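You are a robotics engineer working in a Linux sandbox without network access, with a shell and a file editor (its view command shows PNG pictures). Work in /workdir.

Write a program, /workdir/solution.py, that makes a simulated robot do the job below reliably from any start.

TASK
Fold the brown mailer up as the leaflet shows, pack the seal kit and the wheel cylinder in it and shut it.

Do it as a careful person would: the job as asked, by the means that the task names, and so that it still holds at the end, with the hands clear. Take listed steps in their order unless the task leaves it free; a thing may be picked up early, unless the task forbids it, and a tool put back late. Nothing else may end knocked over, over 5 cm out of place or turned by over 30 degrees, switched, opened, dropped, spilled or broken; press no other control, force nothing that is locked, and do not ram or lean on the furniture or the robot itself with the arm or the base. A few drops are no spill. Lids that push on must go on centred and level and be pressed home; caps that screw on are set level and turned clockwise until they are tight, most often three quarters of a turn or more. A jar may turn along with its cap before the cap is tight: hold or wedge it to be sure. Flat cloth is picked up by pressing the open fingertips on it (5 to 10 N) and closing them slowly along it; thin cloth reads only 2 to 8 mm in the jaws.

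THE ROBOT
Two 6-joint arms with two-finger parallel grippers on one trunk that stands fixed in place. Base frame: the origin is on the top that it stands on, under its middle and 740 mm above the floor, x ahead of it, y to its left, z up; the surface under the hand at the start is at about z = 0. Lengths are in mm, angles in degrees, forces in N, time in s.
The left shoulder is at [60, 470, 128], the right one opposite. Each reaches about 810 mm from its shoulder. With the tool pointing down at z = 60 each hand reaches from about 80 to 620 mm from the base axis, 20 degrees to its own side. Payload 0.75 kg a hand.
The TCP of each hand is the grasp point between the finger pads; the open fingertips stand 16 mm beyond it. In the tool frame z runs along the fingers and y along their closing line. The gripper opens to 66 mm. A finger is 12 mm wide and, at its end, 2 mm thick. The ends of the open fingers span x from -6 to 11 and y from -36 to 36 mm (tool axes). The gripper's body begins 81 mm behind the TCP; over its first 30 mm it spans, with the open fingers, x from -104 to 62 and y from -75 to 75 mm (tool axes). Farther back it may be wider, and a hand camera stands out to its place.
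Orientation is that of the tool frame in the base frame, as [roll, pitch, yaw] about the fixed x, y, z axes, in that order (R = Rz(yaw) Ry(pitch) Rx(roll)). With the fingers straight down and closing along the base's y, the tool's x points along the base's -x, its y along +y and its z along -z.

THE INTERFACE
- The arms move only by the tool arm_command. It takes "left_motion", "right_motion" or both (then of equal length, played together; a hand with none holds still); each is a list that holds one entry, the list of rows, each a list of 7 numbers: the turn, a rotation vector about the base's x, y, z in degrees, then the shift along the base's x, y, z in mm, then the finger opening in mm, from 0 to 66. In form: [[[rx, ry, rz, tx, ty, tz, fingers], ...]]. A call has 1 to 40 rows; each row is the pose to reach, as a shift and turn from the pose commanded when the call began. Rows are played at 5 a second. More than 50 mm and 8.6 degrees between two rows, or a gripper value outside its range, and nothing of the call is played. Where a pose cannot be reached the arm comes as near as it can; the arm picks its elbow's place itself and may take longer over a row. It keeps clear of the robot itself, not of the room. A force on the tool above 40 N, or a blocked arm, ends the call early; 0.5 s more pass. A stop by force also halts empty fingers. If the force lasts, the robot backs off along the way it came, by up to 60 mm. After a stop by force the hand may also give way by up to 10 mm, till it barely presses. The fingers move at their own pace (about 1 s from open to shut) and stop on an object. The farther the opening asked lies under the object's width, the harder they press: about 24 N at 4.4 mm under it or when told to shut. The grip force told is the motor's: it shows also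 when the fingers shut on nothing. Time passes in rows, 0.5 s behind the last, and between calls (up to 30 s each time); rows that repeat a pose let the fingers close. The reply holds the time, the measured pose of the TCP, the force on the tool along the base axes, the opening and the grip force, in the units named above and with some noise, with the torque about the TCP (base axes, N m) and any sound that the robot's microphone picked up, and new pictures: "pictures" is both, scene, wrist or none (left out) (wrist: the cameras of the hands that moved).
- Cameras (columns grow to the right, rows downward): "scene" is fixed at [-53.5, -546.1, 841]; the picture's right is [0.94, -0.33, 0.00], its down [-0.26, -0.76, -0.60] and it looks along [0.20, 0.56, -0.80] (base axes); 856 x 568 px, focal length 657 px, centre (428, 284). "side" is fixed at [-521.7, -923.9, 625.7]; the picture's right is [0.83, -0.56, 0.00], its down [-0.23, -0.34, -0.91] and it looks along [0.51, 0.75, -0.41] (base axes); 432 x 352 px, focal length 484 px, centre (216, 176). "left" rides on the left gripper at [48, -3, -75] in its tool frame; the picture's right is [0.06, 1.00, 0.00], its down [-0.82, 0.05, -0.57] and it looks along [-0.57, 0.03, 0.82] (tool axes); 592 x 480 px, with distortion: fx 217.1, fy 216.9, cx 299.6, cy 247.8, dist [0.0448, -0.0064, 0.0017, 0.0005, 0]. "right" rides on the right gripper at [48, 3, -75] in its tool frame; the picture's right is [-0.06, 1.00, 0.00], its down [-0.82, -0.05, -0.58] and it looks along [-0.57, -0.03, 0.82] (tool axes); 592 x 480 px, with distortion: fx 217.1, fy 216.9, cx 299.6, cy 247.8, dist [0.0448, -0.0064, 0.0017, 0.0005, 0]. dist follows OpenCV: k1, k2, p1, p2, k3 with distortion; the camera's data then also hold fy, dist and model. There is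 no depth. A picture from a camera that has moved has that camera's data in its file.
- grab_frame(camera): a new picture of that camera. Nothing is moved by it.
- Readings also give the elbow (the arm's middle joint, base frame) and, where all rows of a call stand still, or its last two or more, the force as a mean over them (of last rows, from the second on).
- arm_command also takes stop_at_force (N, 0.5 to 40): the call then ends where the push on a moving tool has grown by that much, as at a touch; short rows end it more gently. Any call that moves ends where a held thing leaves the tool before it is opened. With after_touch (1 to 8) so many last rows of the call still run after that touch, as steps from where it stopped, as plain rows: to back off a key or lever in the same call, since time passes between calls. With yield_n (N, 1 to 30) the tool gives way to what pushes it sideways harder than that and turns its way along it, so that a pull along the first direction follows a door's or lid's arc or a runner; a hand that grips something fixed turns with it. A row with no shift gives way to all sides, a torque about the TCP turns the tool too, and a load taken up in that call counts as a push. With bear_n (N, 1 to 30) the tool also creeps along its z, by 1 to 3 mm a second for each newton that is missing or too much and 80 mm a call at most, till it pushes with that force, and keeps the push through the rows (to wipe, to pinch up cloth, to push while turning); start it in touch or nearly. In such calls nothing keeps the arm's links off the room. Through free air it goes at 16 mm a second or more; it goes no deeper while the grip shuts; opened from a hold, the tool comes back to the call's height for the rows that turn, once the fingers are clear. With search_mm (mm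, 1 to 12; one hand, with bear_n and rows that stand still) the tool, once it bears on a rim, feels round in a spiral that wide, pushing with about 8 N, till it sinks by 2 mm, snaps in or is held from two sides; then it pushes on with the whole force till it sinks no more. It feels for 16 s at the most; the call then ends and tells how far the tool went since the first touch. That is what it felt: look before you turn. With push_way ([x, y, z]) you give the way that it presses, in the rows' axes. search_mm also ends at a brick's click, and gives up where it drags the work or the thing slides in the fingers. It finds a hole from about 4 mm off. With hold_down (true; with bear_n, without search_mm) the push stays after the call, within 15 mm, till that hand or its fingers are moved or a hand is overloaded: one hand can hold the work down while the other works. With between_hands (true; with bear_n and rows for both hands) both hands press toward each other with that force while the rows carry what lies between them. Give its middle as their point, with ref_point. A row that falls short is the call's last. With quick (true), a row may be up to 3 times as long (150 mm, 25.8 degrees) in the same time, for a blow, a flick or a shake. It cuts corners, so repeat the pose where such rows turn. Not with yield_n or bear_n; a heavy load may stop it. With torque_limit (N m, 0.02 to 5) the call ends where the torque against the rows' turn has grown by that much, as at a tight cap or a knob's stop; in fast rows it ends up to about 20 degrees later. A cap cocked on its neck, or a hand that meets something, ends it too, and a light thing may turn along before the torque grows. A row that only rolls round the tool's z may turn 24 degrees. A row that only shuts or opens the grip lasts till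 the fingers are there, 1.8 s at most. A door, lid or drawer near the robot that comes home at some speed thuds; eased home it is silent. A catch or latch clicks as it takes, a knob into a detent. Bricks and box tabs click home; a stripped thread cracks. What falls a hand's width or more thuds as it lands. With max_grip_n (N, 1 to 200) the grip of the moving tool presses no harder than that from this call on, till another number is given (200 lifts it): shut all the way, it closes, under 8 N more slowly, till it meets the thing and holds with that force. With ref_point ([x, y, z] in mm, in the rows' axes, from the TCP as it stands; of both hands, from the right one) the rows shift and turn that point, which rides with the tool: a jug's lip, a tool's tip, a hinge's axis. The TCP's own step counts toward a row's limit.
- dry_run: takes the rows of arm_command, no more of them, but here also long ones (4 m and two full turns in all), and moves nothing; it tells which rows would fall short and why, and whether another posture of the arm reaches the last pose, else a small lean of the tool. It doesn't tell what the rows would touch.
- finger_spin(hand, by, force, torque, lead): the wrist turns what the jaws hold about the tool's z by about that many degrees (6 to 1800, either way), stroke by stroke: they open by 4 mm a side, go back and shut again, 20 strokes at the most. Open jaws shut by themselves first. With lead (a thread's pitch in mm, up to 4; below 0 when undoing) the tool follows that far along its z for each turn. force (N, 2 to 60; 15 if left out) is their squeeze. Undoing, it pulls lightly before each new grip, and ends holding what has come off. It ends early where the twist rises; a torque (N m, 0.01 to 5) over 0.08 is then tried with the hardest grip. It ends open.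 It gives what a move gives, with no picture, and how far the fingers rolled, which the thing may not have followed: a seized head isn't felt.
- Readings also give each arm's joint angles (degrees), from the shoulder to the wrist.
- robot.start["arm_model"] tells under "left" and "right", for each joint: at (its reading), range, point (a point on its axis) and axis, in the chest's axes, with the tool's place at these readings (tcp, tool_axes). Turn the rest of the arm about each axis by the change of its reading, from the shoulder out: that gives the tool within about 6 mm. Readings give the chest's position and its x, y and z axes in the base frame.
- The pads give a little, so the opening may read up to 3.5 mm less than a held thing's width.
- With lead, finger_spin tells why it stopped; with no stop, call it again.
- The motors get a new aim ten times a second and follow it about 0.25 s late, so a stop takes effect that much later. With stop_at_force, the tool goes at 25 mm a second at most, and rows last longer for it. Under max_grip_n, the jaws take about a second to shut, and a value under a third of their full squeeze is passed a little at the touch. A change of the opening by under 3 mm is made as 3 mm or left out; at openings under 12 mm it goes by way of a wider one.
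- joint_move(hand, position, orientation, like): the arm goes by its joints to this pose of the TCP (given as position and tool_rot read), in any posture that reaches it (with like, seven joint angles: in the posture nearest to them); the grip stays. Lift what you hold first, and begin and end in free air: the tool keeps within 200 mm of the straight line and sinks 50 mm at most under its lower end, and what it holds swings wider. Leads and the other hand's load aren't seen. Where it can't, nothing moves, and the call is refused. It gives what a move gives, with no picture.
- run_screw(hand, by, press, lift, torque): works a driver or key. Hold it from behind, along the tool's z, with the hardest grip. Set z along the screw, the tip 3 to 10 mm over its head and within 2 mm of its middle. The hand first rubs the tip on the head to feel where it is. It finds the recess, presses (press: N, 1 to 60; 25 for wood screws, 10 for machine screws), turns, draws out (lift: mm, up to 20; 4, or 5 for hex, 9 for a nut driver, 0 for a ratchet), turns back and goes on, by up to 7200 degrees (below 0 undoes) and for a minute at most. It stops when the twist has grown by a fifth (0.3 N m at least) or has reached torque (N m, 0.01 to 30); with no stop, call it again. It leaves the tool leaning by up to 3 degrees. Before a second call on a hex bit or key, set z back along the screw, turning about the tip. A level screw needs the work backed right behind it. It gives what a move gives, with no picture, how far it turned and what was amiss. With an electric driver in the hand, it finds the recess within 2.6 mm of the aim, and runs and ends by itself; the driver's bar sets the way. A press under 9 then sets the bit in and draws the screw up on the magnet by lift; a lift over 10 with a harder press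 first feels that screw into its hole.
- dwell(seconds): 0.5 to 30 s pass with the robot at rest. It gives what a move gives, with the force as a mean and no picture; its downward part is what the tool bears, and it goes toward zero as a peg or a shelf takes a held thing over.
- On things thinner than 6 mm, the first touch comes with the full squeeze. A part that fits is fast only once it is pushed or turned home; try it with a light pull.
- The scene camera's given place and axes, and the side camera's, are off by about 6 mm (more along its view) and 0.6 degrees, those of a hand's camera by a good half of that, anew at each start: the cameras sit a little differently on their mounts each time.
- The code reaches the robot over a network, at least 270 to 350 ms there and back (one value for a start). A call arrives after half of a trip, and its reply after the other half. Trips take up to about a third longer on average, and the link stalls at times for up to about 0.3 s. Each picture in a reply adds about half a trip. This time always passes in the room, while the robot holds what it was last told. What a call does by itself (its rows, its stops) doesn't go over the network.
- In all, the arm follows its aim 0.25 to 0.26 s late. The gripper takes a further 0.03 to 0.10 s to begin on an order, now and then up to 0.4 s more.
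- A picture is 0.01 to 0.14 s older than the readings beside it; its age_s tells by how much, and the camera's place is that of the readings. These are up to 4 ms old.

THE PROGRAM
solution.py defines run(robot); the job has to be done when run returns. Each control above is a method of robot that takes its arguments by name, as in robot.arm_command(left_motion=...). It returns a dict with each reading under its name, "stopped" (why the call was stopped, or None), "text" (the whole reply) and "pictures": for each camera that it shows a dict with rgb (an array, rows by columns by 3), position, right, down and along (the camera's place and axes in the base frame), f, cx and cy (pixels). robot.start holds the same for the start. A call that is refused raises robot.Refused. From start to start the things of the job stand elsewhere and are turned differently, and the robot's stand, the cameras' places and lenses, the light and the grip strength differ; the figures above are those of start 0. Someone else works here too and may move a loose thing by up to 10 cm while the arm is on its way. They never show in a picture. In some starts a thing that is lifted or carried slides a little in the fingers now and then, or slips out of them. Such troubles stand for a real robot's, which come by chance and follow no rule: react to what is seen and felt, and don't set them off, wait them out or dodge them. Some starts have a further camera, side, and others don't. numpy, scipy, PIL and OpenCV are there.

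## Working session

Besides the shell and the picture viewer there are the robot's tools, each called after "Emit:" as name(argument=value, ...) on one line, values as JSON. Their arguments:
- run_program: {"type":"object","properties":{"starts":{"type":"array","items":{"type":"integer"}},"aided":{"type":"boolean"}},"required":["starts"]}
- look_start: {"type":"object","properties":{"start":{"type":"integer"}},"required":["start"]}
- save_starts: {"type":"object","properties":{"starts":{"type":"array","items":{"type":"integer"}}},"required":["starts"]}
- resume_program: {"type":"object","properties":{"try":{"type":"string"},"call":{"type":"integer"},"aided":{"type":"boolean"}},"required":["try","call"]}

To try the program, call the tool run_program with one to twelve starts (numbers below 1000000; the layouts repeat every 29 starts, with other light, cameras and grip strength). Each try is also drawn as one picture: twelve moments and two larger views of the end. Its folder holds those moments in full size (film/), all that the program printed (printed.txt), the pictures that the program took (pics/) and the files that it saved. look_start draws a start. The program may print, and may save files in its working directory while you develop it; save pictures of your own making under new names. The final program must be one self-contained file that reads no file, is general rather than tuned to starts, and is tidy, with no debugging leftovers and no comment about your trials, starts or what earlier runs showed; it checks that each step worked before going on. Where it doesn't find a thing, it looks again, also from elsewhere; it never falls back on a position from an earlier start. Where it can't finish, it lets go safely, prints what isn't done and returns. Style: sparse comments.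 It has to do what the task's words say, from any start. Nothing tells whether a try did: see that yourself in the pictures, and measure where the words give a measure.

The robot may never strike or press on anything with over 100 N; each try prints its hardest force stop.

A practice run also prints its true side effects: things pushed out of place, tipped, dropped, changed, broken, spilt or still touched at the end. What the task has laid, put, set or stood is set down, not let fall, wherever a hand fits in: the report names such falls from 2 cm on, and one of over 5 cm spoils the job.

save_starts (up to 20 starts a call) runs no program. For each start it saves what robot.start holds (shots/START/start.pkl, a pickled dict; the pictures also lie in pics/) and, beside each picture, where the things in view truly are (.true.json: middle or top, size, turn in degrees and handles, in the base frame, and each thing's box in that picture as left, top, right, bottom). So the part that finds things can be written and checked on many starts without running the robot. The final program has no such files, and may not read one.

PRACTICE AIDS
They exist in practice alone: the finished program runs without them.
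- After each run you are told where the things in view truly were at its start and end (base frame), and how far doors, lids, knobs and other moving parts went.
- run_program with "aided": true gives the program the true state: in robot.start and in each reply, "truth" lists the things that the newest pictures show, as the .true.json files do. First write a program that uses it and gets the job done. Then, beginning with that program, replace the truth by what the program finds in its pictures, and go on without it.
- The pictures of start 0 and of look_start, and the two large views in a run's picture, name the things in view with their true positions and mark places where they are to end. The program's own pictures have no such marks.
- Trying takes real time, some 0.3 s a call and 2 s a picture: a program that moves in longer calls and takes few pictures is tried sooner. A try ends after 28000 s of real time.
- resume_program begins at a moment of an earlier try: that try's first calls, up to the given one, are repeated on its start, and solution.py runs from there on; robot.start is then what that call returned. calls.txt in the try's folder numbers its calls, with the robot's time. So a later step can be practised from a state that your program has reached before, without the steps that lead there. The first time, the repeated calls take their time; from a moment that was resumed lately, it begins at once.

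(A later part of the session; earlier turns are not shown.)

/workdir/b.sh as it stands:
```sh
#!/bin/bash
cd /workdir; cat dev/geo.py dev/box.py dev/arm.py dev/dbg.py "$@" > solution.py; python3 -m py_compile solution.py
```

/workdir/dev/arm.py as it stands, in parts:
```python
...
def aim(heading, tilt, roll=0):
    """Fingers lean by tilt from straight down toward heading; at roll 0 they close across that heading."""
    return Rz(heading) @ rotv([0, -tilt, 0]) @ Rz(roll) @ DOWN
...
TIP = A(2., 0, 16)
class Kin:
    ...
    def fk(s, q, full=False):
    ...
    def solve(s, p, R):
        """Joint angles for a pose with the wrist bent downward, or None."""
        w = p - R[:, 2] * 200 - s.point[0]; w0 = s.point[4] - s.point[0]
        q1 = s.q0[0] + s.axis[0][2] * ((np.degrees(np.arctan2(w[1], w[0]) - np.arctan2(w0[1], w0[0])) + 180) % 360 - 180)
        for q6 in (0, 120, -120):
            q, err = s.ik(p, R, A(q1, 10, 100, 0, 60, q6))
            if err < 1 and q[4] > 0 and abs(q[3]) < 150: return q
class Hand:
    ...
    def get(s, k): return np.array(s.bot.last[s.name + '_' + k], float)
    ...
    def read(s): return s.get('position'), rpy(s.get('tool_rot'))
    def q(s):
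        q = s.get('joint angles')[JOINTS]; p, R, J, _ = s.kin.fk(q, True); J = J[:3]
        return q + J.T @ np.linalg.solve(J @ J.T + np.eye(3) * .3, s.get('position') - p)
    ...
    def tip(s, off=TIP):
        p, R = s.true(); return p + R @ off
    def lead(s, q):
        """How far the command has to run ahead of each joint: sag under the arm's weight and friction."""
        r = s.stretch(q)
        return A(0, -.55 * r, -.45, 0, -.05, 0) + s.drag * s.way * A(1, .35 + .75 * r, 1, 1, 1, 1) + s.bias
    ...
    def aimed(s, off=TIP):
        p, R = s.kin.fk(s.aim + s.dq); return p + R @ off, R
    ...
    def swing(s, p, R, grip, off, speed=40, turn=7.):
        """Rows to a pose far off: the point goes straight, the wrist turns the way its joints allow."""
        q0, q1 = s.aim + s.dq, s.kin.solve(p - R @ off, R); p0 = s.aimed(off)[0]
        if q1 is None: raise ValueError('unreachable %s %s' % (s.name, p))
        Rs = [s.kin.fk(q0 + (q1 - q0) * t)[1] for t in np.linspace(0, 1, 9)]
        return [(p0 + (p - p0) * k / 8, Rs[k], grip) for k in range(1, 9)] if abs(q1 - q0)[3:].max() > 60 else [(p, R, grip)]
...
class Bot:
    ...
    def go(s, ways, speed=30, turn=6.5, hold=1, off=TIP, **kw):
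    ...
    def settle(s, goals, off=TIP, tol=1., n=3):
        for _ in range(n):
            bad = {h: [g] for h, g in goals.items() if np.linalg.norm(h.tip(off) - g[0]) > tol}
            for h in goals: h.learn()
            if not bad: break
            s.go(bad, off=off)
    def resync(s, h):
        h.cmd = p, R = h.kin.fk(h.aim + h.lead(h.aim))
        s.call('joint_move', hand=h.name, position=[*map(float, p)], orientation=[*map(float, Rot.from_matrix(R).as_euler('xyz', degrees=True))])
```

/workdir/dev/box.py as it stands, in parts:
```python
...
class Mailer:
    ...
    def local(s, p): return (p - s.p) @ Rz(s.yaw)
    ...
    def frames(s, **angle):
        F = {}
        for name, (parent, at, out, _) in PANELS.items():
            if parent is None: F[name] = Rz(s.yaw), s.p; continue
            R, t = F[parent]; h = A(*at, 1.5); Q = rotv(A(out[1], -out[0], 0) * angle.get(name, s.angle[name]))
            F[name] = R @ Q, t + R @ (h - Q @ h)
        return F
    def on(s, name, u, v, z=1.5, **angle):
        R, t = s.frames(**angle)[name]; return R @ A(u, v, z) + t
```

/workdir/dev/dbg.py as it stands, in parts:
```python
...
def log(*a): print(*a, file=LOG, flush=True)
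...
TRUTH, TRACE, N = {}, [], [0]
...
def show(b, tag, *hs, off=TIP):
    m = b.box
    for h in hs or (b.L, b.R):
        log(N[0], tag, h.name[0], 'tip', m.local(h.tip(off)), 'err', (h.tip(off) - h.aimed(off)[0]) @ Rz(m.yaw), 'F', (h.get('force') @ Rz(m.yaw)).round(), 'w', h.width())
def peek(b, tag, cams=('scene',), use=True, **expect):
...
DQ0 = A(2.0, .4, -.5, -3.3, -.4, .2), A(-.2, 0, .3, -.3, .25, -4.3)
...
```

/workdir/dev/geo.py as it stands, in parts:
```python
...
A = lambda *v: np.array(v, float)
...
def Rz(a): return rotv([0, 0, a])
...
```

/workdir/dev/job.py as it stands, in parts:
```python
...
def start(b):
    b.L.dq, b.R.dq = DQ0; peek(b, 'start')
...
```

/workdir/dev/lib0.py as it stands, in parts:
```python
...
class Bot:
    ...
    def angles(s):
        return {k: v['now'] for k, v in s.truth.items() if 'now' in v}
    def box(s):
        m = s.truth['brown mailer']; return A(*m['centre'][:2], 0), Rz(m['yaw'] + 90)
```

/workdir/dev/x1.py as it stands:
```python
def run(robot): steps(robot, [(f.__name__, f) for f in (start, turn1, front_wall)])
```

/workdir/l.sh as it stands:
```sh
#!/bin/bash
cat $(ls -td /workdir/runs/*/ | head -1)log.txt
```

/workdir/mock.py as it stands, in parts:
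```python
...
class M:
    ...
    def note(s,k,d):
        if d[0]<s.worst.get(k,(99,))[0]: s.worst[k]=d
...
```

View /workdir/start0/pics/000_scene.png

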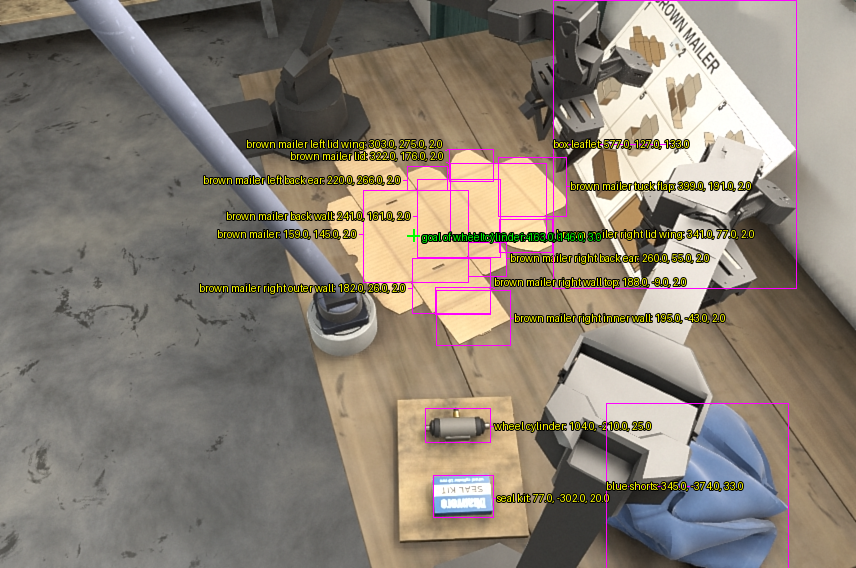

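```bash
cd /workdir && cat mock.py dev/chk.py dev/lay.py dev/util.py; ./l.sh | tail -40; cat shots/0/pics/000_scene.true.json | head -c 5000
```

```text
#!/usr/bin/env python3
"""mock.py START [draw az el tag...]: run solution.py on ideal kinematics; reports reach and clearances per call"""
import sys,os,pickle,json,glob,numpy as np
sys.path.insert(0,'/workdir/dev');import util
s=int(sys.argv[1]);os.makedirs('/tmp/mock',exist_ok=True);os.chdir('/tmp/mock');ARG=sys.argv[2:]
exec(compile(open('/workdir/solution.py').read(),'solution.py','exec'));exec(open('/workdir/dev/chk.py').read())
st=pickle.load(open(f'/workdir/shots/{s}/start.pkl','rb'))
TT=[{t['name']:t for f in glob.glob(f'/workdir/shots/{k}/pics/*.true.json') for t in json.load(open(f))['things']} for k in range(29)];T=TT[s]
ROOM=[(c,I3) for t in ([T] if os.environ.get('OWN') else TT) for c in([leaflet(t['box leaflet'])] if 'box leaflet' in t else [])+goods(t)]
IMS=[]
class M:
    class Refused(Exception):pass
    def __init__(s):
        s.start=dict(st,truth=list(T.values()));s.s={k:v for k,v in s.start.items() if k not in('pictures','text')};s.worst={};s.first=True
        s.k={h:Kin(st['arm_model'][h],A(0,0,128)) for h in('left','right')};s.q={h:s.k[h].q0 for h in s.k};s.hist={h:[] for h in s.k};s.w={h:66 for h in s.k}
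    def place(s,old):
        s.first=False
        for h in s.k: s.k[h]=Kin(old['arm_model'][h],A(0,0,128));s.q[h]=s.k[h].ik(*old[h]['cmd'],old[h]['aim'])[0];s.w[h]=old[h]['grip'];s.qa=None
        s.s=s.bot.last=old['last']
    def parts(s):
        return {h:hand_parts(s.k[h],s.q[h]-H.lead(s.q[h])+H.dq,s.w[h]) for h,H in(('left',s.bot.L),('right',s.bot.R))}
    def note(s,k,d):
        if d[0]<s.worst.get(k,(99,))[0]: s.worst[k]=d
    def check(s,moved):
        P=s.parts();s.note('hh',near(P['left'],P['right']))
        for h in moved:
            X=[x for x in P[h] if x[0].name!='tip'];s.note(h[0]+'fix',near(P[h],[(c,I3) for c in FIX+ARMBASE]));s.note(h[0]+'low',lowest([x for x in X if x[0].name!='finger']));s.note(h[0]+'room',near(X[2:],ROOM,25))
    def expect(s,b,tag,e):
        m=b.box
        if s.first: t=T['brown mailer'];m.p,m.yaw=A(*t['centre'][:2],0),t['yaw']+90;s.first=False
        if 'pose' in e: x,y,m.yaw=e.pop('pose');m.p=A(x,y,0)
        m.angle.update(e);P=s.parts();B=box_parts(m)
        for h in P: s.note(h[0]+'box',near([x for x in P[h] if x[0].name!='tip'],[x for x in B if x[0].name!='base']))
        print(tag,' '.join('%s:%.0f(%s/%s)'%(k,*d) for k,d in s.worst.items() if d[0]<(25 if k=='hh' or 'fix' in k else 12)));s.worst={}
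        if ARG and any(a in tag for a in ARG[3:]):
            for az in ARG[1].split(','):
                im=draw([((235,190,130),B),((120,150,255),P['left']),((120,230,140),P['right']),((200,200,200),[(c,I3) for c in FIX])],m.yaw+float(az),float(ARG[2]),m.at(20,0,80),520);cv2.putText(im,tag,(3,14),0,.5,(255,0,0));IMS.append(im)
    def arm_command(s,**a):
        hs=[h for h in s.k if h+'_motion' in a];P0={h:s.k[h].fk(s.q[h]) for h in hs};PP=dict(P0)
        for i in range(len(a[hs[0]+'_motion'][0])):
            big=0
            for h in hs:
                r=a[h+'_motion'][0][i];p,R=P0[h][0]+r[3:6],rotv(r[:3])@P0[h][1];pp,RR=PP[h];PP[h]=p,R;big+=np.linalg.norm(p-pp)+np.linalg.norm(logr(R@RR.T))
                assert np.linalg.norm(p-pp)<50 and np.linalg.norm(logr(R@RR.T))<8.6,('row too long',h,p-pp,logr(R@RR.T))
                s.q[h],e=s.k[h].ik(p,R,s.q[h]);s.hist[h].append(s.q[h]);s.w[h]=r[6]
            if big>3: s.check(hs)
        s.s=dict(s.s,stopped=None)
        for h in hs:
            q=np.zeros(7);q[JOINTS]=qa=s.q[h]-getattr(s.bot,h[0].upper()).lead(s.q[h]);p,R=s.k[h].fk(qa)
            s.s.update({h+'_position':p,h+'_tool_rot':Rot.from_matrix(R).as_euler('xyz',degrees=True),h+'_joint angles':q,h+'_gripper_width':s.w[h]})
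        return s.s
    def dwell(s,**a): return s.s
    joint_move=dwell
    def grab_frame(s,camera): return dict(truth=s.start['truth'],pictures={})
m=M()
try: run(m);print('mock ok')
except Exception as e:
    import traceback;tb=traceback.extract_tb(e.__traceback__);L=open('/workdir/solution.py').read().split('\n');print('FAIL',repr(e),[(t.name,t.lineno,L[t.lineno-1].strip()[:90] if 'solution' in t.filename else '') for t in tb[3:6]])
for h,v in m.hist.items():
    if len(v)>1:print(h,np.min(v,0).round(),np.max(v,0).round(),'maxstep',np.abs(np.diff(v,axis=0)).max(0).round())
if IMS: util.save(util.grid(IMS,min(4,len(IMS))))
"""clearance model (dev only)"""
from scipy.spatial import ConvexHull
import itertools
def boxv(x,y,z): return np.array(list(itertools.product(x,y,z)),float)
class Cvx:
    def __init__(s,name,V,step=7):
        s.name,s.V=name,np.array(V,float);H=ConvexHull(s.V);s.tri=H.simplices;s.triN=H.equations[:,:3]
        s.eq=np.unique(H.equations.round(4),axis=0);E={tuple(sorted(e)) for t in H.simplices for e in itertools.combinations(t,2)}
        s.P=np.vstack([np.linspace(s.V[a],s.V[b],2+int(np.linalg.norm(s.V[a]-s.V[b])/step)) for a,b in E]);s.c=s.V.mean(0);s.r=np.linalg.norm(s.V-s.c,axis=1).max()
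def dist(a,Ta,b,Tb,far=40):
    R=Tb[0].T@Ta[0];t=Tb[0].T@(Ta[1]-Tb[1])
    if np.linalg.norm(R@a.c+t-b.c)-a.r-b.r>far: return far
    return min(((a.P@R.T+t)@b.eq[:,:3].T+b.eq[:,3]).max(1).min(),(((b.P-t)@R)@a.eq[:,:3].T+a.eq[:,3]).max(1).min(),far)
def fing(sg,lo): 
    L=[((-3,7),(0,2),16),((-9,12),(1.2,9),0)] if lo else [((-9,12),(1.2,9),0),((-22,22),(3.6,27),-36),((-28,28),(5,32),-53),((-28,28),(5,32),-75)]
    return Cvx('tip' if lo else 'finger',np.vstack([boxv(x,[sg*k for k in y],[z]) for x,y,z in L]),4)
FING={(sg,lo):fing(sg,lo) for sg in(1,-1) for lo in(0,1)}
BODY=[Cvx('rail',boxv((-33,25),(-75,75),(-105,-75))),Cvx('cam',boxv((25,62),(-9,9),(-95,-72))),Cvx('block',boxv((-115,-55),(-22,22),(-148,-92))),
      Cvx('bracket',boxv((-60,-30),(-20,20),(-150,-115))),Cvx('body',boxv((-33,33),(-33,33),(-225,-105)))]
FORE=Cvx('forearm',boxv((-28,28),(-28,28),(0,300)),15)
ring=lambda r,c:[(c[0]+r*np.cos(a),c[1]+r*np.sin(a),c[2]) for a in np.arange(8)*np.pi/4]
FIX=[Cvx('polefoot',ring(50,(0,0,4))+ring(45,(0,0,60))+ring(30,(-5,0,100))),Cvx('pole',ring(22,(-5,0,90))+ring(22,(-100,0,650)),15)]
ARMBASE=[Cvx('armbase',ring(75,(60,y,4))+ring(65,(60,y,90))) for y in(470,-470)]
PAN={k:Cvx(k,[(u,v,z) for u,v in p[3] for z in(0,3)],5) for k,p in PANELS.items()}
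I3=(np.eye(3),np.zeros(3))
def hand_parts(kin,q,w):
    p,R,_,pt=kin.fk(q,True)
    out=[(c,(R,p+R[:,1]*k[0]*w/2)) for k,c in FING.items()]+[(c,(R,p)) for c in BODY]
    return out+[(FORE,(frame(pt[2]-pt[4],[0,0,1]),pt[4]))]
def box_parts(m): return [(PAN[k],T) for k,T in m.frames().items()]
def near(X,Y,far=40): return min(((dist(a,Ta,b,Tb,far),a.name,b.name) for a,Ta in X for b,Tb in Y),default=(far,'',''))
def lowest(X): return min(((c.V@T[0].T+T[1])[:,2].min(),c.name,'table') for c,T in X)
def leaflet(t):
    R=Rz(t['yaw']+90);return Cvx('leaflet',[R@A(u,v,z)+A(*t['centre'][:2],0) for v in(-210,210) for u,z in((-96,0),(96,0),(50,265),(60,265))],15)
def goods(T):
    a,b=A(*T['seal kit']['centre']),A(*T['wheel cylinder']['centre']);d=a-b;R=Rz(np.degrees(np.arctan2(d[1],d[0])));c=A(*(a+b)[:2]/2,0)
    return [Cvx('board',boxv((-95,95),(-80,80),(0,12))@R.T+c,15),Cvx('goods',boxv((-72,72),(-44,44),(12,39))@R.T+c,15)]
def draw(parts,az,el,ctr,size=380,W=380):
    f=Rz(az)@A(np.cos(np.radians(el)),0,-np.sin(np.radians(el)));r=Rz(az)@A(0,-1,0);d=np.cross(f,r)
    im=np.full((W*4//5,W,3),255,np.uint8);zb=np.full(im.shape[:2],1e9,np.float32);Y,X=np.mgrid[:im.shape[0],:W]
    for col,L in parts:
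        for c,T in L:
            V=(c.V@T[0].T+T[1]-ctr)@np.c_[r,d,f];V[:,:2]=V[:,:2]*W/size+(W/2,W*.4)
            for t,n in zip(c.tri,c.triN@T[0].T):
                if n@f>-1e-3: continue
                m=np.zeros(im.shape[:2],np.uint8);cv2.fillConvexPoly(m,np.int32(V[t,:2]*8),1,shift=3)
                k=np.linalg.lstsq(np.c_[V[t,:2],np.ones(3)],V[t,2],rcond=None)[0];z=np.clip(k[0]*X+k[1]*Y+k[2],V[t,2].min(),V[t,2].max())
                m=(m>0)&(z<zb);zb[m]=z[m];im[m]=np.array(col)*(.6+.4*abs(n@unit([.35,.55,.75])))
    return im
import json,glob,sys,pickle
sys.path.insert(0,'/workdir/dev')
from util import *
exec(open('/workdir/dev/geo.py').read())
LAY=[]
for s in range(29):
    T={t['name']:t for f in glob.glob(f'/workdir/shots/{s}/pics/*.true.json') for t in json.load(open(f))['things']}
    LAY.append(T)
def rect(c,a,w,d): return np.array([A(*c[:2])+(Rz(a)@A(i*w/2,j*d/2,0))[:2] for i,j in((1,1),(1,-1),(-1,-1),(-1,1))])
H=np.array([p for p in HALF if p is not None],float);POLY=np.r_[H,H[::-1]*[1,-1]]
def blank(x,y,a): return POLY@Rz(a)[:2,:2].T+[x,y]
import pickle, numpy as np, cv2, json, glob
from PIL import Image
from scipy.spatial.transform import Rotation as Rot
np.set_printoptions(precision=1, suppress=True, linewidth=200)
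def camK(c):
    K=np.array([[c['f'],0,c['cx']],[0,c.get('fy',c['f']),c['cy']],[0,0,1.]]);return K,np.array(c.get('dist',[0]*5),float)
def camRt(c):
    R=np.array([c['right'],c['down'],c['along']],float);U,_,V=np.linalg.svd(R);return U@V,np.array(c['position'],float)
def proj(c,P,R=None,p=None):
    K,d=camK(c)
    if R is None:R,p=camRt(c)
    return cv2.projectPoints(((np.asarray(P,float)-p)@R.T).reshape(-1,1,3),np.zeros(3),np.zeros(3),K,d)[0].reshape(-1,2)
def save(a,f='/tmp/v.png',k=1):
    if k!=1:a=cv2.resize(a,None,fx=k,fy=k,interpolation=cv2.INTER_CUBIC if k>1 else cv2.INTER_AREA)
    Image.fromarray(a).save(f)
def grid(ims,n):
    ims=list(ims)
    h=max(i.shape[0] for i in ims);w=max(i.shape[1] for i in ims)
    ims=[np.pad(i,((0,h-i.shape[0]),(0,w-i.shape[1]),(0,0))) for i in ims]
    while len(ims)%n: ims.append(ims[0]*0)
    return np.vstack([np.hstack(ims[i:i+n]) for i in range(0,len(ims),n)])
17 >> left_still pressing with: 16
  hold l [-3.9 -9.1 -0.2] F [ 0.1 13.  20.3] [ 1.6 13.  22.3]
18 >> left_still pressing with: 16
19 before t 28.9 ([144.0, 124.0, 2.0], 32.0, 0) 
20 >> left_still pressing with: 16
21 >> left_still pressing with: 16
22 >> left_still pressing with: 16
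23 >> left_still pressing with: 16
24 >> left_still pressing with: 16
  touch r z 0.6 give 0.64 pen 4.1 F [ 0.6  0.4 19.2]
25 >> left_still pressing with: 16
25 butt r tip [ -75.5 -131.3    1.5] err [ 4.5 -8.   5. ] F [-15. -23.  14.] w 65.9
26 >> left_still pressing with: 16
26 flip r tip [ -78.5 -111.1   32.5] err [ 1.5 -1.7 -1.9] F [-9. -9. -0.] w 65.9
27 flip t 42.5 ([144.0, 124.0, 2.0], 32.0, 0) fearR=8
28 >> left_still pressing with: 16
29 let t 45.0 ([144.0, 123.0, 2.0], 32.0, 0) fearR=8
30 >> left_still pressing with: 16
31 >> left_still pressing with: 16
32 >> left_still pressing with: 16
33 >> left_still pressing with: 16
34 >> left_still pressing with: 16
34 in r tip [-90.4 -98.5   2.7] err [ 1.6 -1.5  1. ] F [ -9. -10.   5.] w 65.9
35 in t 54.8 ([144.0, 123.0, 2.0], 32.0, 0) fearR=22
36 >> left_still pressing with: 16
36 up r tip [-89.1 -96.8  14.8] err [ -4.7  -1.8 -11.5] F [ -3.   1. -14.] w 65.9
37 up t 58.1 ([144.0, 123.0, 2.0], 32.0, 0) front=9 fearR=36
38 >> left_still pressing with: 16
38 under r tip [-86.6 -78.2   2.8] err [ 5.4 -8.2 -0.6] F [-14. -24.  11.] w 65.9
39 under t 61.5 ([144.0, 123.0, 2.0], 32.0, 0) front=10 fearR=29
40 >> left_still pressing with: 16
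40 swing r tip [-84.1 -77.7  14.3] err [ -4.7  -7.7 -17.9] F [ -6.  -9. -11.] w 65.9
42 swing60 t 64.8 ([144.0, 123.0, 2.0], 32.0, 1) front=31 fearR=31
43 >> left_still pressing with: 16
43 swing r tip [-60.3 -74.7  31.1] err [ -6.1  -4.7 -12. ] F [-19. -13.  -0.] w 65.9
45 swing100 t 68.7 ([145.0, 123.0, 2.0], 32.0, 0) front=90 fearR=22
46 >> stopped in row 5 (left hand): the force on the tool passed its limit at 50 N (the readings are from after the stop); the commanded pose is now the measured one
46 swing r tip [-53.1 -74.1  31.6] err [0. 0. 0.] F [7. 2. 0.] w 65.9
48 swing150 t 71.7 ([163.0, 143.0, 2.0], 41.0, 0) front=53 fearR=19
51 free t 76.2 ([169.0, 153.0, 2.0], 45.0, 0) front=50 fearR=16
{"time_s": 0.0, "things": [{"name": "brown mailer", "centre": [159.0, 145.0, 2.0], "size": [176.0, 103.0, 3.0], "yaw": -79.0, "tilt": 0, "foot_top_z": [0.0, 3.0], "box": [363, 190, 468, 282]}, {"name": "seal kit", "centre": [77.0, -302.0, 20.0], "size": [72.0, 46.0, 16.0], "yaw": 164.0, "tilt": 0, "foot_top_z": [12.0, 28.0], "box": [433, 475, 493, 517]}, {"name": "brown mailer inside", "top": [163.0, 146.0, 3.0], "size": [132.0, 76.0], "yaw": -79.0}, {"name": "wheel cylinder", "centre": [104.0, -210.0, 25.0], "size": [86.0, 42.0, 26.0], "yaw": 164.0, "tilt": 0, "foot_top_z": [12.0, 38.0], "box": [425, 408, 490, 442]}, {"name": "brown mailer right lid wing", "centre": [341.0, 77.0, 2.0], "handles": [[355.0, 55.0, 2.0]], "moves": "turns", "axis": [-0.98, -0.19, 0.0], "pivot": [335.0, 100.0, 2.0], "now": 0.0, "shut_open": [90.0, 0.0], "box": [499, 219, 552, 252]}, {"name": "brown mailer right back ear", "centre": [260.0, 55.0, 2.0], "handles": [[259.0, 38.0, 2.0]], "moves": "turns", "axis": [-0.98, -0.19, 0.0], "pivot": [258.0, 78.0, 2.0], "now": 0.0, "shut_open": [90.0, 0.0], "box":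 [468, 242, 506, 276]}, {"name": "brown mailer lid", "centre": [322.0, 176.0, 2.0], "moves": "turns", "axis": [0.19, -0.98, 0.0], "pivot": [273.0, 167.0, 2.0], "now": -0.0, "shut_open": [90.0, 0.0], "box": [450, 163, 546, 239]}, {"name": "brown mailer tuck flap", "centre": [399.0, 191.0, 2.0], "handles": [[420.0, 195.0, 2.0]], "moves": "turns", "axis": [0.19, -0.98, 0.0], "pivot": [371.0, 186.0, 2.0], "now": -0.0, "shut_open": [90.0, 0.0], "box": [498, 157, 566, 216]}, {"name": "brown mailer back wall", "centre": [241.0, 161.0, 2.0], "moves": "turns", "axis": [0.19, -0.98, 0.0], "pivot": [209.0, 155.0, 2.0], "now": -0.0, "shut_open": [90.0, 0.0], "box": [417, 179, 500, 257]}, {"name": "blue shorts", "centre": [345.0, -374.0, 33.0], "corners": [[224.0, -339.0, 1.0], [371.0, -495.0, 1.0], [480.0, -389.0, 7.0], [407.0, -256.0, 10.0]], "top_z": 123.0, "own_corners": [[337.0, -426.0, 1.0], [454.0, -421.0, 1.0], [468.0, -313.0, 3.0], [319.0, -286.0, 3.0]], "lies_open": 0.18, "neck": [424.0, -358.0, 1.0], "box": [606, 403, 788, 568]}, {"name": "box leaflet", "centre": [577.0, 127.0, 133.0], "size": [420.0, 193.0, 265.0], "yaw": -96.0, "tilt": 0, "foot_top_z": [0.0, 265.0], "box": [553, 0, 796, 288]}, {"name": "brown mailer right outer wall", "centre": [182.0, 26.0, 2.0], "moves": "turns", "axis": [-0.98, -0.19, 0.0], "pivot": [175.0, 58.0, 2.0], "now": -0.0, "shut_open": [90.0, 0.0], "box": [412, 258, 490, 313]}, {"name": "brown mailer right wall top", "centre": [188.0, -9.0, 2.0], "moves": "turns", "axis": [-0.98, -0.19, 0.0], "pivot": [188.0, -5.0, 2.0], "now": -0.0, "shut_open": [90.0, 0.0], "box": [435, 287, 490, 314]}, {"name": "brown mailer right inner wall", "centre": [195.0, -43.0, 2.0], "handles": [[199.0, -67.0, 2.0]], "moves": "turns", "axis": [-0.98, -0.19, 0.0], "pivot":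 [189.0, -12.0, 2.0], "now": -0.0, "shut_open": [90.0, 0.0], "box": [436, 290, 510, 345]}, {"name": "brown mailer left lid wing", "centre": [303.0, 275.0, 2.0], "handles": [[308.0, 301.0, 2.0]], "moves": "turns", "axis": [0.98, 0.19, 0.0], "pivot": [306.0, 252.0, 2.0], "now": 0.0, "shut_open": [90.0, 0.0], "box": [449, 149, 493, 181]}, {"name": "brown mailer left back ear", "centre": [220.0, 266.0, 2.0], "handles": [[213.0, 282.0, 2.0]], "moves": "turns", "axis": [0.98, 0.19, 0.0], "pivot": [226.0, 244.0, 2.0], "now": 0.0, "shut_open": [90.0, 0.0], "box": [407, 166, 447, 190]}]}
```

```bash
cd /workdir && cat runs/*/log.txt runs/*/printed.txt 2>/dev/null | grep -a ">>" | sed 's/^[0-9]* >> //' | sed 's/[-0-9.]\+/#/g' | sort | uniq -c | sort -rn | head -20; ./l.sh | head -22; python3 - <<'E'
import pickle,glob
r,last=pickle.load(open(sorted(glob.glob('/workdir/runs/027*/0*swing100_right.pkl'))[0],'rb'))
print([k for k in last]); print(last['text'])
st=pickle.load(open('/workdir/shots/0/start.pkl','rb'));print(st['arm_model']['left']['range'])
E
```

```text
     21 left joints allow a turn about the tool's z of: [#, #]
     19 left_still pressing with: #
     10 stopped in row # (left hand): the force on the tool passed its limit at # N (the readings are from after the stop); the commanded pose is now the measured one
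      4   >> stops so far: #, the hardest at # N
      2 right_mean force: [#, #, #]
      2 left_mean force: [#, #, #]
      1   >> stopped in row # (right hand): the force on the tool passed its limit at # N (the readings are from after the stop); the commanded pose is now the measured one
== start
1 start t 0.0 ([159.0, 145.0, 2.0], 11.0, 0) 
== turn1
5 >> stopped in row 4 (left hand): the force on the tool passed its limit at 53 N (the readings are from after the stop); the commanded pose is now the measured one
  hold l [-1.8 -0.8  0.3] F [ 0.3 -2.8 -0.1] [-5.9 11.1 32.3]
  hold r [ 2.4  1.1 -0.1] F [-0.1 -0.6 -0.6] [-0.8  0.1 12.2]
6 pressed t 9.6 ([159.0, 145.0, 2.0], 11.0, 0) 
7 moved l tip [-19.8 108.8   6. ] err [ 2.7 -8.7  0.4] F [ 6. -4. 10.] w 0.0
7 moved r tip [  45.6 -112.     4.9] err [ 1.5  5.8 -0.3] F [ -9. -11.   9.] w 0.0
8 moved t 13.2 ([140.0, 131.0, 2.0], 32.0, 0) 
  lacks [0.3 4.2 0. ]
  lacks [-1.  -3.9  0. ]
13 shifted t 19.2 ([141.0, 132.0, 2.0], 32.0, 0) 
== front_wall
17 >> left_still pressing with: 16
  hold l [-3.9 -9.1 -0.2] F [ 0.1 13.  20.3] [ 1.6 13.  22.3]
18 >> left_still pressing with: 16
19 before t 28.9 ([144.0, 124.0, 2.0], 32.0, 0) 
20 >> left_still pressing with: 16
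21 >> left_still pressing with: 16
22 >> left_still pressing with: 16
23 >> left_still pressing with: 16
['stopped', 'text', 'time_s', 'left_position', 'left_tool_rot', 'left_force', 'left_still pressing with', 'left_torque', 'left_gripper_width', 'left_gripper_force', 'left_joint angles', 'left_elbow', 'right_position', 'right_tool_rot', 'right_force', 'right_torque', 'right_gripper_width', 'right_gripper_force', 'right_joint angles', 'right_elbow', "right joints allow a turn about the tool's z of", 'chest position', 'chest axes', 'stops so far', 'truth', 'pictures']
time_s: 68.7
left_position: [162.1, 152.9, 21.5]
left_tool_rot: [-177.8, 32.9, 107.6]
left_force: [4.2, 14.8, 24.0]
left_still pressing with: 16
left_torque: [0.31, 0.16, -0.12]
left_gripper_width: 0.0
left_gripper_force: 0.1
left_joint angles: [70.1, -2.5, 0.0, 146.0, 42.5, 5.1, -44.5]
left_elbow: [75.8, 426.0, 430.1]
right_position: [134.5, 32.2, 69.3]
right_tool_rot: [116.9, -5.0, -150.0]
right_force: [-9.2, -20.5, -0.4]
right_torque: [-0.27, -0.08, -0.43]
right_gripper_width: 65.9
right_gripper_force: 0.3
right_joint angles: [64.1, 25.2, 0.0, 110.5, 91.4, 49.6, -32.9]
right_elbow: [138.9, -306.8, 374.1]
right joints allow a turn about the tool's z of: [210.0, -140.0]
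chest position: [-0.0, -0.2, 128.0]
chest axes: [[1.0, 0.0, 0.0001], [0.0, 1.0, 0.0002], [-0.0001, -0.0002, 1.0]]
stops so far: 1, the hardest at 53 N
[[-175.0, 175.0], [-104.0, 70.0], [0.0, 0.0], [2.0, 178.0], [-175.0, 175.0], [-105.0, 126.0], [-175.0, 175.0]]
```

```bash
cd /workdir && cat > /tmp/a.py <<'E'
import sys,glob,pickle
sys.path.insert(0,'/workdir/dev')
from util import *
for f in('geo','box','arm'): exec(open(f'/workdir/dev/{f}.py').read())
st=pickle.load(open('/workdir/shots/0/start.pkl','rb'))
K={h:Kin(st['arm_model'][h],A(0,0,128)) for h in('left','right')}
np.set_printoptions(precision=2)
D={h:[] for h in K}
for f in sorted(glob.glob('runs/02[3-7]*/trace.pkl')):
    for t in pickle.load(open(f,'rb')):
        if t['stop'] or t['z']<25: continue
        J=K[t['h']].fk(t['q'],True)[2]
        tau=np.degrees(J[:3]).T@t['F']/1000+J[3:].T@t['M']
        D[t['h']].append(np.r_[tau,t['way'],t['qc']-t['q'],K[t['h']].fk(t['q'],True)[3][4][:2]-K[t['h']].point[0][:2]])
for h,d in D.items():
    d=np.array(d);print(h,len(d))
    for j in range(6):
        ok=abs(d[:,6+j])>.9
        X=np.c_[d[ok,6+j],np.ones(ok.sum())];c=np.linalg.lstsq(X,d[ok,j],rcond=None)[0]
        c2=np.polyfit(d[ok,12+j],d[ok,j],1)
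        print(j,'fric',c,'sd',np.std(d[ok,j]-X@c).round(2),'tau/deg',c2,'max',abs(d[:,j]).max().round(2))
E
python3 /tmp/a.py
```

```text
left 33
0 fric [-0.49 -0.07] sd 0.77 tau/deg [-1.82  0.29] max 4.01
1 fric [-0.73  0.78] sd 0.99 tau/deg [-0.73  0.55] max 3.94
2 fric [-2.47 -0.51] sd 1.32 tau/deg [-3.16 -0.83] max 4.1
3 fric [ 0.19 -0.28] sd 0.44 tau/deg [-0.5  -0.27] max 2.21
4 fric [-0.   -0.12] sd 1.48 tau/deg [ 0.09 -0.11] max 2.4
5 fric [-0.01 -0.01] sd 0.05 tau/deg [-0.03 -0.01] max 0.11
right 69
0 fric [ 0.14 -0.26] sd 0.69 tau/deg [-0.17 -0.21] max 2.66
1 fric [-2.05  0.57] sd 1.58 tau/deg [-1.72 -0.84] max 6.35
2 fric [-3.02  0.41] sd 1.31 tau/deg [-3.11 -1.23] max 7.17
3 fric [ 0.34 -0.16] sd 0.53 tau/deg [-0.38 -0.03] max 2.31
4 fric [ 0.13 -0.19] sd 1.59 tau/deg [ 0.15 -0.19] max 3.73
5 fric [ 0.03 -0.  ] sd 0.06 tau/deg [-0. -0.] max 0.26
```

```bash
cd /workdir && cat > /tmp/a.py <<'E'
import sys,glob,pickle
sys.path.insert(0,'/workdir/dev')
from util import *
for f in('geo','box','arm'): exec(open(f'/workdir/dev/{f}.py').read())
st=pickle.load(open('/workdir/shots/0/start.pkl','rb'))
K={h:Kin(st['arm_model'][h],A(0,0,128)) for h in('left','right')}
np.set_printoptions(precision=2)
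D=[];seen=set()
for f in sorted(glob.glob('runs/0[12]*/trace.pkl')):
    for t in pickle.load(open(f,'rb')):
        k=tuple(t['q'].round(1))
        if t['stop'] or t['z']<35 or k in seen or 'qc' not in t: continue
        seen.add(k)
        J=K[t['h']].fk(t['q'],True)[2];J[:3]=np.degrees(J[:3])/1000
        D.append((J,t['qc']-t['q'],t['F'],t['M'],t['way'],t['h']))
print(len(D))
def fit(name,G):
    X=np.vstack([np.c_[G(J)*e,G(J)] for J,e,*_ in D]);y=np.concatenate([d[2] for d in D])
    c=least_squares(lambda c:X@c-y,np.zeros(12),loss='cauchy',f_scale=2).x;r=X@c-y
    print(name,c,'med',np.median(abs(r)).round(2),'of',np.median(abs(y)).round(2))
fit('pinv3',lambda J:np.linalg.pinv(J[:3].T))
fit('first3',lambda J:np.c_[np.linalg.inv(J[:3,:3].T),np.zeros((3,3))])
for w in (1,.3,.1,.03):
  for lam in (1e-6,.003,.01,.03):
    def G(J):
        S=J*A(1,1,1,w,w,w)[:,None];return (np.linalg.solve(S@S.T+lam**2*np.eye(6),S))[:3]
    fit('dls %g %g'%(w,lam),G)
E
python3 /tmp/a.py
```

```text
316
pinv3 [  -0.46   -1.79   -2.99   -0.52   -0.87 1352.52   -1.44    1.12   -0.67    2.43    0.94  417.78] med 2.11 of 3.7
first3 [    0.01    -1.13    -0.62  6025.83 -1052.77  4224.26    -0.05     0.51     0.45     0.       0.       0.  ] med 2.79 of 3.7
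dls 1 1e-06 [-1.93 -1.99 -1.34 -0.51  0.81  0.63 -0.3  -1.25 -0.81  0.27 -1.4   0.12] med 2.26 of 3.7
dls 1 0.003 [-1.93 -1.99 -1.34 -0.51  0.81  0.63 -0.3  -1.25 -0.81  0.27 -1.4   0.12] med 2.26 of 3.7
dls 1 0.01 [-1.49 -1.99 -0.02 -0.78  0.14  0.64 -0.29 -1.28  0.46  0.43 -1.25  0.07] med 2.39 of 3.7
dls 1 0.03 [-1.85 -2.05 -0.95 -0.61  0.64  0.65 -0.28 -1.38 -0.44  0.34 -1.39  0.08] med 2.31 of 3.7
dls 0.3 1e-06 [-1.93 -1.99 -1.34 -0.51  0.81  0.63 -0.3  -1.25 -0.81  0.27 -1.4   0.12] med 2.26 of 3.7
dls 0.3 0.003 [-1.81 -1.99 -0.92 -0.63  0.62  0.65 -0.22 -1.34 -0.46  0.29 -1.35  0.03] med 2.32 of 3.7
dls 0.3 0.01 [-1.94 -2.   -1.35 -0.51  0.81  0.63 -0.3  -1.27 -0.82  0.27 -1.41  0.12] med 2.23 of 3.7
dls 0.3 0.03 [-2.04 -2.08 -1.39 -0.46  0.84  0.65 -0.29 -1.39 -0.88  0.28 -1.5   0.1 ] med 2.22 of 3.7
dls 0.1 1e-06 [-1.93 -1.99 -1.34 -0.51  0.81  0.63 -0.3  -1.25 -0.81  0.27 -1.4   0.12] med 2.26 of 3.7
dls 0.1 0.003 [-1.42 -1.96  0.09 -0.79  0.09  0.63 -0.28 -1.34  0.46  0.42 -1.31  0.  ] med 2.45 of 3.7
dls 0.1 0.01 [-1.99 -2.   -1.46 -0.44  0.87  0.63 -0.31 -1.28 -0.93  0.26 -1.46  0.12] med 2.26 of 3.7
dls 0.1 0.03 [-2.09 -2.23 -1.36 -0.31  0.92  0.75 -0.45 -1.56 -0.65  0.48 -1.67  0.23] med 2.2 of 3.7
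dls 0.03 1e-06 [-1.93 -1.99 -1.34 -0.51  0.81  0.63 -0.3  -1.25 -0.81  0.27 -1.4   0.12] med 2.26 of 3.7
dls 0.03 0.003 [-1.97 -2.01 -1.34 -0.49  0.82  0.64 -0.31 -1.32 -0.84  0.28 -1.47  0.12] med 2.23 of 3.7
dls 0.03 0.01 [-2.26 -2.1  -2.06  0.15  1.21  0.71 -0.45 -1.36 -1.18  0.29 -1.66  0.3 ] med 2.05 of 3.7
dls 0.03 0.03 [-0.87 -1.8  -0.48  0.69  0.93  1.2  -1.39  0.26  1.35  2.17 -0.11  0.16] med 2.86 of 3.7
```

```bash
cd /workdir
python3 - <<'E'
s=open('mock.py').read()
s=s.replace("s.note(h[0]+'fix',","s.note(h[0]+'wp',(abs(s.q[h][4])-10,'',''));s.note(h[0]+'fix',")
open('mock.py','w').write(s)
E
cat > dev/job.py <<'E'
UP = A(0, 0, 1)
DOWNWARD = dict(push_way=[0, 0, -1])
def pad(R, width):
    """The tip of the lower finger."""
    a, c = TIP + A(0, width / 2, 0), TIP - A(0, width / 2, 0)
    return a if (R @ a)[2] < (R @ c)[2] else c
def nose(R, way, width=0):
    """How far the fingertips stand out from their middle along a way."""
    C = np.array([(x, y, 16.) for x in (-6, 11) for y in (-width / 2 - 2, width / 2 + 2)])
    return ((C - TIP) @ R.T @ way).max()
def give(h):
    """How far the arm yields upward, in mm per N."""
    return .1 + .9 * (np.linalg.norm((h.tip() - h.kin.point[0])[:2]) / 600) ** 2
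def touch(b, h, p, R, off):
    """Sets a fingertip lightly on the table. Returns the height at which it came to rest."""
    p = p + ((R @ (off - TIP))[2] + nose(R, -UP, h.grip)) * UP
    b.go({h: [(p + 20 * UP, R), (p + 9 * UP,)]}, off=off, speed=8)
    b.settle({h: (p + 6 * UP, R)}, off=off, n=2)
    b.go({h: [(p - max(2, 3 * give(h)) * UP,)]}, off=off, speed=4)
    for _ in range(4):
        z = h.tip(off)[2]; b.go({h: [(h.aimed(off)[0] - 1.5 * UP,)]}, off=off)
        if z - h.tip(off)[2] < .4: break
    log('  touch', h.name[0], 'z %.1f give %.2f pen %.1f' % (h.tip(off)[2] - p[2], give(h), (h.tip(off) - h.aimed(off)[0])[2]), 'F', h.get('force'))
    return h.tip(off)[2]
def hold(b, goals, force=18, **kw):
    """Presses on the card with the fingertips."""
    low = {h: p + nose(R, -UP, h.grip) * UP for h, (p, R) in goals.items()}
    b.go({h: [(low[h] + 24 * UP, goals[h][1]), (low[h] + 8 * UP,)] for h in goals}, speed=14)
    b.settle({h: (low[h] + 5 * UP, goals[h][1]) for h in goals}, tol=2, n=1)
    b.go({h: [(low[h],)] for h in goals}, speed=4, hold=0)
    b.go({h: [(low[h],)] for h in goals}, hold=7, bear_n=force, **DOWNWARD, **kw)
    for h in goals: log('  hold', h.name[0], b.box.local(h.tip() - low[h] + b.box.p), 'F', h.get('force'), h.get('torque').tolist())
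def let_go(b, hands, by=60):
    """Lifts hands that pressed. Pressing has shifted their commanded poses, which are set anew."""
    b.go({h: [(h.tip() + 6 * UP,), (h.tip() + by * UP,)] for h in hands}, speed=20, hold=0)
    for h in hands: b.resync(h)
def butt(b, h, edge, inward, R, off, over):
    """Slides the lower fingertip along the table against an edge. Returns the tip's height."""
    z = touch(b, h, edge - 7 * inward, R, off); deep = h.aimed(off)[0][2] - .5
    b.go({h: [(edge + over * inward + deep * UP,)]}, off=off, speed=3.5); show(b, 'butt', h, off=off)
    return z
def flip(b, h, hinge, out, length, R, to=45, over=9):
    """Raises a flat flap by the friction of a fingertip on its edge, far enough for the crease to keep some of it."""
    off = pad(R, 66); butt(b, h, hinge + out * length, -out, R, off, over)
    b.go({h: [(hinge + out * (length * np.cos(a) - over) + UP * (1 + length * np.sin(a)),) for a in np.radians(np.linspace(4, to, 8))]}, off=off)
    show(b, 'flip', h, off=off); peek(b, 'flip', (h.name,), use=False)
    b.go({h: [(hinge + out * (length + 16) + UP * length * np.sin(np.radians(to)) * .7,)]}, off=off, speed=10, hold=0)
def fold(b, h, name, spot, angles, stance, most=22):
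    """Pushes a panel round its crease with shut fingers on its outer face, and makes up for what the arm yields."""
    m = b.box
    def at(a):
        R = stance(a); n = m.frames(**{name: a})[name][0][:, 2]
        return m.on(name, *spot, 0, **{name: a}) - n * nose(R, n), R, n
    way = [at(a)[:2] for a in np.linspace(*angles, int((angles[1] - angles[0]) / 8) + 2)]
    b.go({h: way}, speed=12); p, R, n = at(angles[1]); extra = np.zeros(3)
    for _ in range(4):
        lack = p - h.tip(); log('  fold', name, 'lack %.1f' % (lack @ n), lack @ Rz(m.yaw), 'F', h.get('force') @ Rz(m.yaw), 'other', (b.L if h is b.R else b.R).get('force'))
        if lack @ n < 2.5 or np.linalg.norm(extra) >= most - .1: break
        extra += lack; extra *= min(1, most / np.linalg.norm(extra)); b.go({h: [(p + extra,)]}, speed=5)
    peek(b, name + '_folded', ('scene',), use=False, **{name: angles[1]})
    return way
def start(b):
    b.L.dq, b.R.dq = DQ0; peek(b, 'start')
def shift(b, x, y, yaw, spots):
    m, L, R = b.box, b.L, b.R
    Rs = {L: aim(-70, 0, 0), R: aim(80, 28, -70)}; spot = dict(zip((L, R), spots))
    b.go({h: h.swing(m.at(*spot[h], 70), Rs[h], 0, TIP) for h in Rs})
    hold(b, {h: (m.at(*spot[h], 3), Rs[h]) for h in Rs}, 6); peek(b, 'pressed')
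    for k in range(3):
        spot = {h: m.local(h.tip())[:2] for h in Rs}; lead = {h: h.aimed()[0] - h.tip() for h in Rs}
        turn, step = (yaw - m.yaw) * 1.2, A(x, y, 0) - m.p; n = int(max(abs(turn) / 3, np.linalg.norm(step) / 10)) + 1
        at = lambda h, t: m.p + step * t + Rz(m.yaw + turn * t) @ A(*spot[h], h.tip()[2])
        b.go({h: [(at(h, k / n) + lead[h],) for k in range(1, n + 1)] for h in Rs}, bear_n=6, **DOWNWARD); show(b, 'moved'); peek(b, 'moved', pose=(x, y, yaw))
        if abs(yaw - m.yaw) < 3 and np.linalg.norm(A(x, y, 0) - m.p) < 6: break
    let_go(b, Rs); peek(b, 'shifted', pose=(x, y, yaw))
def turn1(b): shift(b, 140, 138, 40, ((90, 70), (0, -130)))
def raise_wall(b, wall, to):
    """Gets the lower finger under a wall by way of its right ear and swings the wall up."""
    m, R = b.box, b.R; e = 1 if wall == 'back' else -1
    Rr = m.aim(90, 15, -90); off = pad(Rr, 66)
    b.go({R: R.swing(m.at(80 * e, -142, 70), Rr, 66, off)}, off=off); peek(b, 'before', ('right',))
    flip(b, R, m.at(80 * e, -85, 0), m.way(0, -1, 0), 47.3, Rr); peek(b, 'let', ('right',), **{wall[0] + 'earR': 20})
    def under(a, v, u=102):
        Q = m.aim(90 + e * a / 4, 57, -90); n = m.frames(**{wall: a})[wall][0][:, 2]
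        return m.on(wall, u * e, v, 0, **{wall: a}) - n * 8.5 * abs(n @ Q[:, 0]), Q
    b.go({R: [(m.at(88 * e, -150, 22), under(0, 0)[1]), (m.at(88 * e, -146, 8),)]}, off=off); b.settle({R: (m.at(88 * e, -142, 4), None)}, off=off)
    b.go({R: [under(3, -97, 92)]}, off=off, speed=6); show(b, 'in', R, off=off); peek(b, 'in', ('right',), use=False, **{wall[0] + 'earR': 30})
    b.go({R: [under(6, -80), under(12, -68)]}, off=off, speed=6); show(b, 'under', R, off=off); peek(b, 'under', ('right',), use=False, **{wall: 10})
    b.go({R: [under(a, -68) for a in np.linspace(12, to, 14)]}, off=off); show(b, 'swing', off=off); peek(b, 'swing', ('right', 'scene'), use=False, **{wall: to})
    b.go({R: [under(a, -68) for a in np.linspace(to, to * .4, 6)] + [(under(to * .4, -150)[0] + m.way(20 * e, 0, 10),)]}, off=off); peek(b, 'free', ('right', 'scene'), **{wall: .55 * (to - 8)})
def front_up(b):
    m, L = b.box, b.L; Rl = m.aim(180, 12, 0)
    b.go({L: L.swing(m.at(25, 0, 70), Rl, 66, TIP)}); hold(b, {L: (m.at(25, 0, 3), Rl)})
    raise_wall(b, 'front', 105)
def front_over(b):
    m, R = b.box, b.R; stance = lambda a: m.aim(50, 50 - max(a - 90, 0) / 5, -90); a = m.angle['front']
    b.go({R: [(m.on('front', -125, -95, -15), stance(a), 0), (m.on('front', -115, -45, -18),)]})
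    way = fold(b, R, 'front', (-106, -42), (a - 10, 155), stance)
    b.go({R: way[:5:-2] + [(m.at(-120, -90, 80),)]}); peek(b, 'front', ('right', 'scene'), front=80)
E
echo "def run(robot): steps(robot, [(f.__name__, f) for f in (start, turn1, front_up, front_over)])" > dev/x1.py; ./b.sh dev/job.py dev/x1.py; ./mock.py 0 draw 0,70 35 swing folded
```

```text
start 
pressed lbox:9(finger/back) rbox:5(finger/outerR)
moved lbox:9(finger/back) rbox:5(finger/outerR)
shifted 
before hh:16(rail/rail) lbox:12(finger/back)
flip hh:7(block/rail) lbox:12(finger/back)
let hh:14(block/rail) lbox:12(finger/back)
in rroom:-13(rail/goods) rlow:11(rail/table) lbox:12(finger/back) rbox:10(finger/fearR)
under rlow:9(rail/table) rroom:-3(rail/board) lbox:12(finger/back) rbox:-5(finger/fearR)
swing hh:11(block/tip) lbox:12(finger/back) rbox:5(finger/fearR)
free hh:15(block/tip) rroom:6(rail/goods) lbox:12(finger/back)
front_folded hh:1(rail/finger) rwp:-4(/) rfix:6(cam/polefoot) rroom:6(rail/goods) lbox:6(finger/front) rbox:6(finger/front)
front hh:8(block/rail) rwp:-4(/) rfix:24(cam/polefoot) lbox:12(finger/back)
mock ok
left [ 52. -15.  62.   0.  44. -88.] [ 66.  23. 142.  21.  95.  50.] maxstep [2. 4. 6. 1. 5. 5.]
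right [ 44.  -0.  85.   2.   6. -53.] [ 85.  29. 131. 146.  85.  65.] maxstep [ 4.  6.  6. 37.  7. 37.]
```

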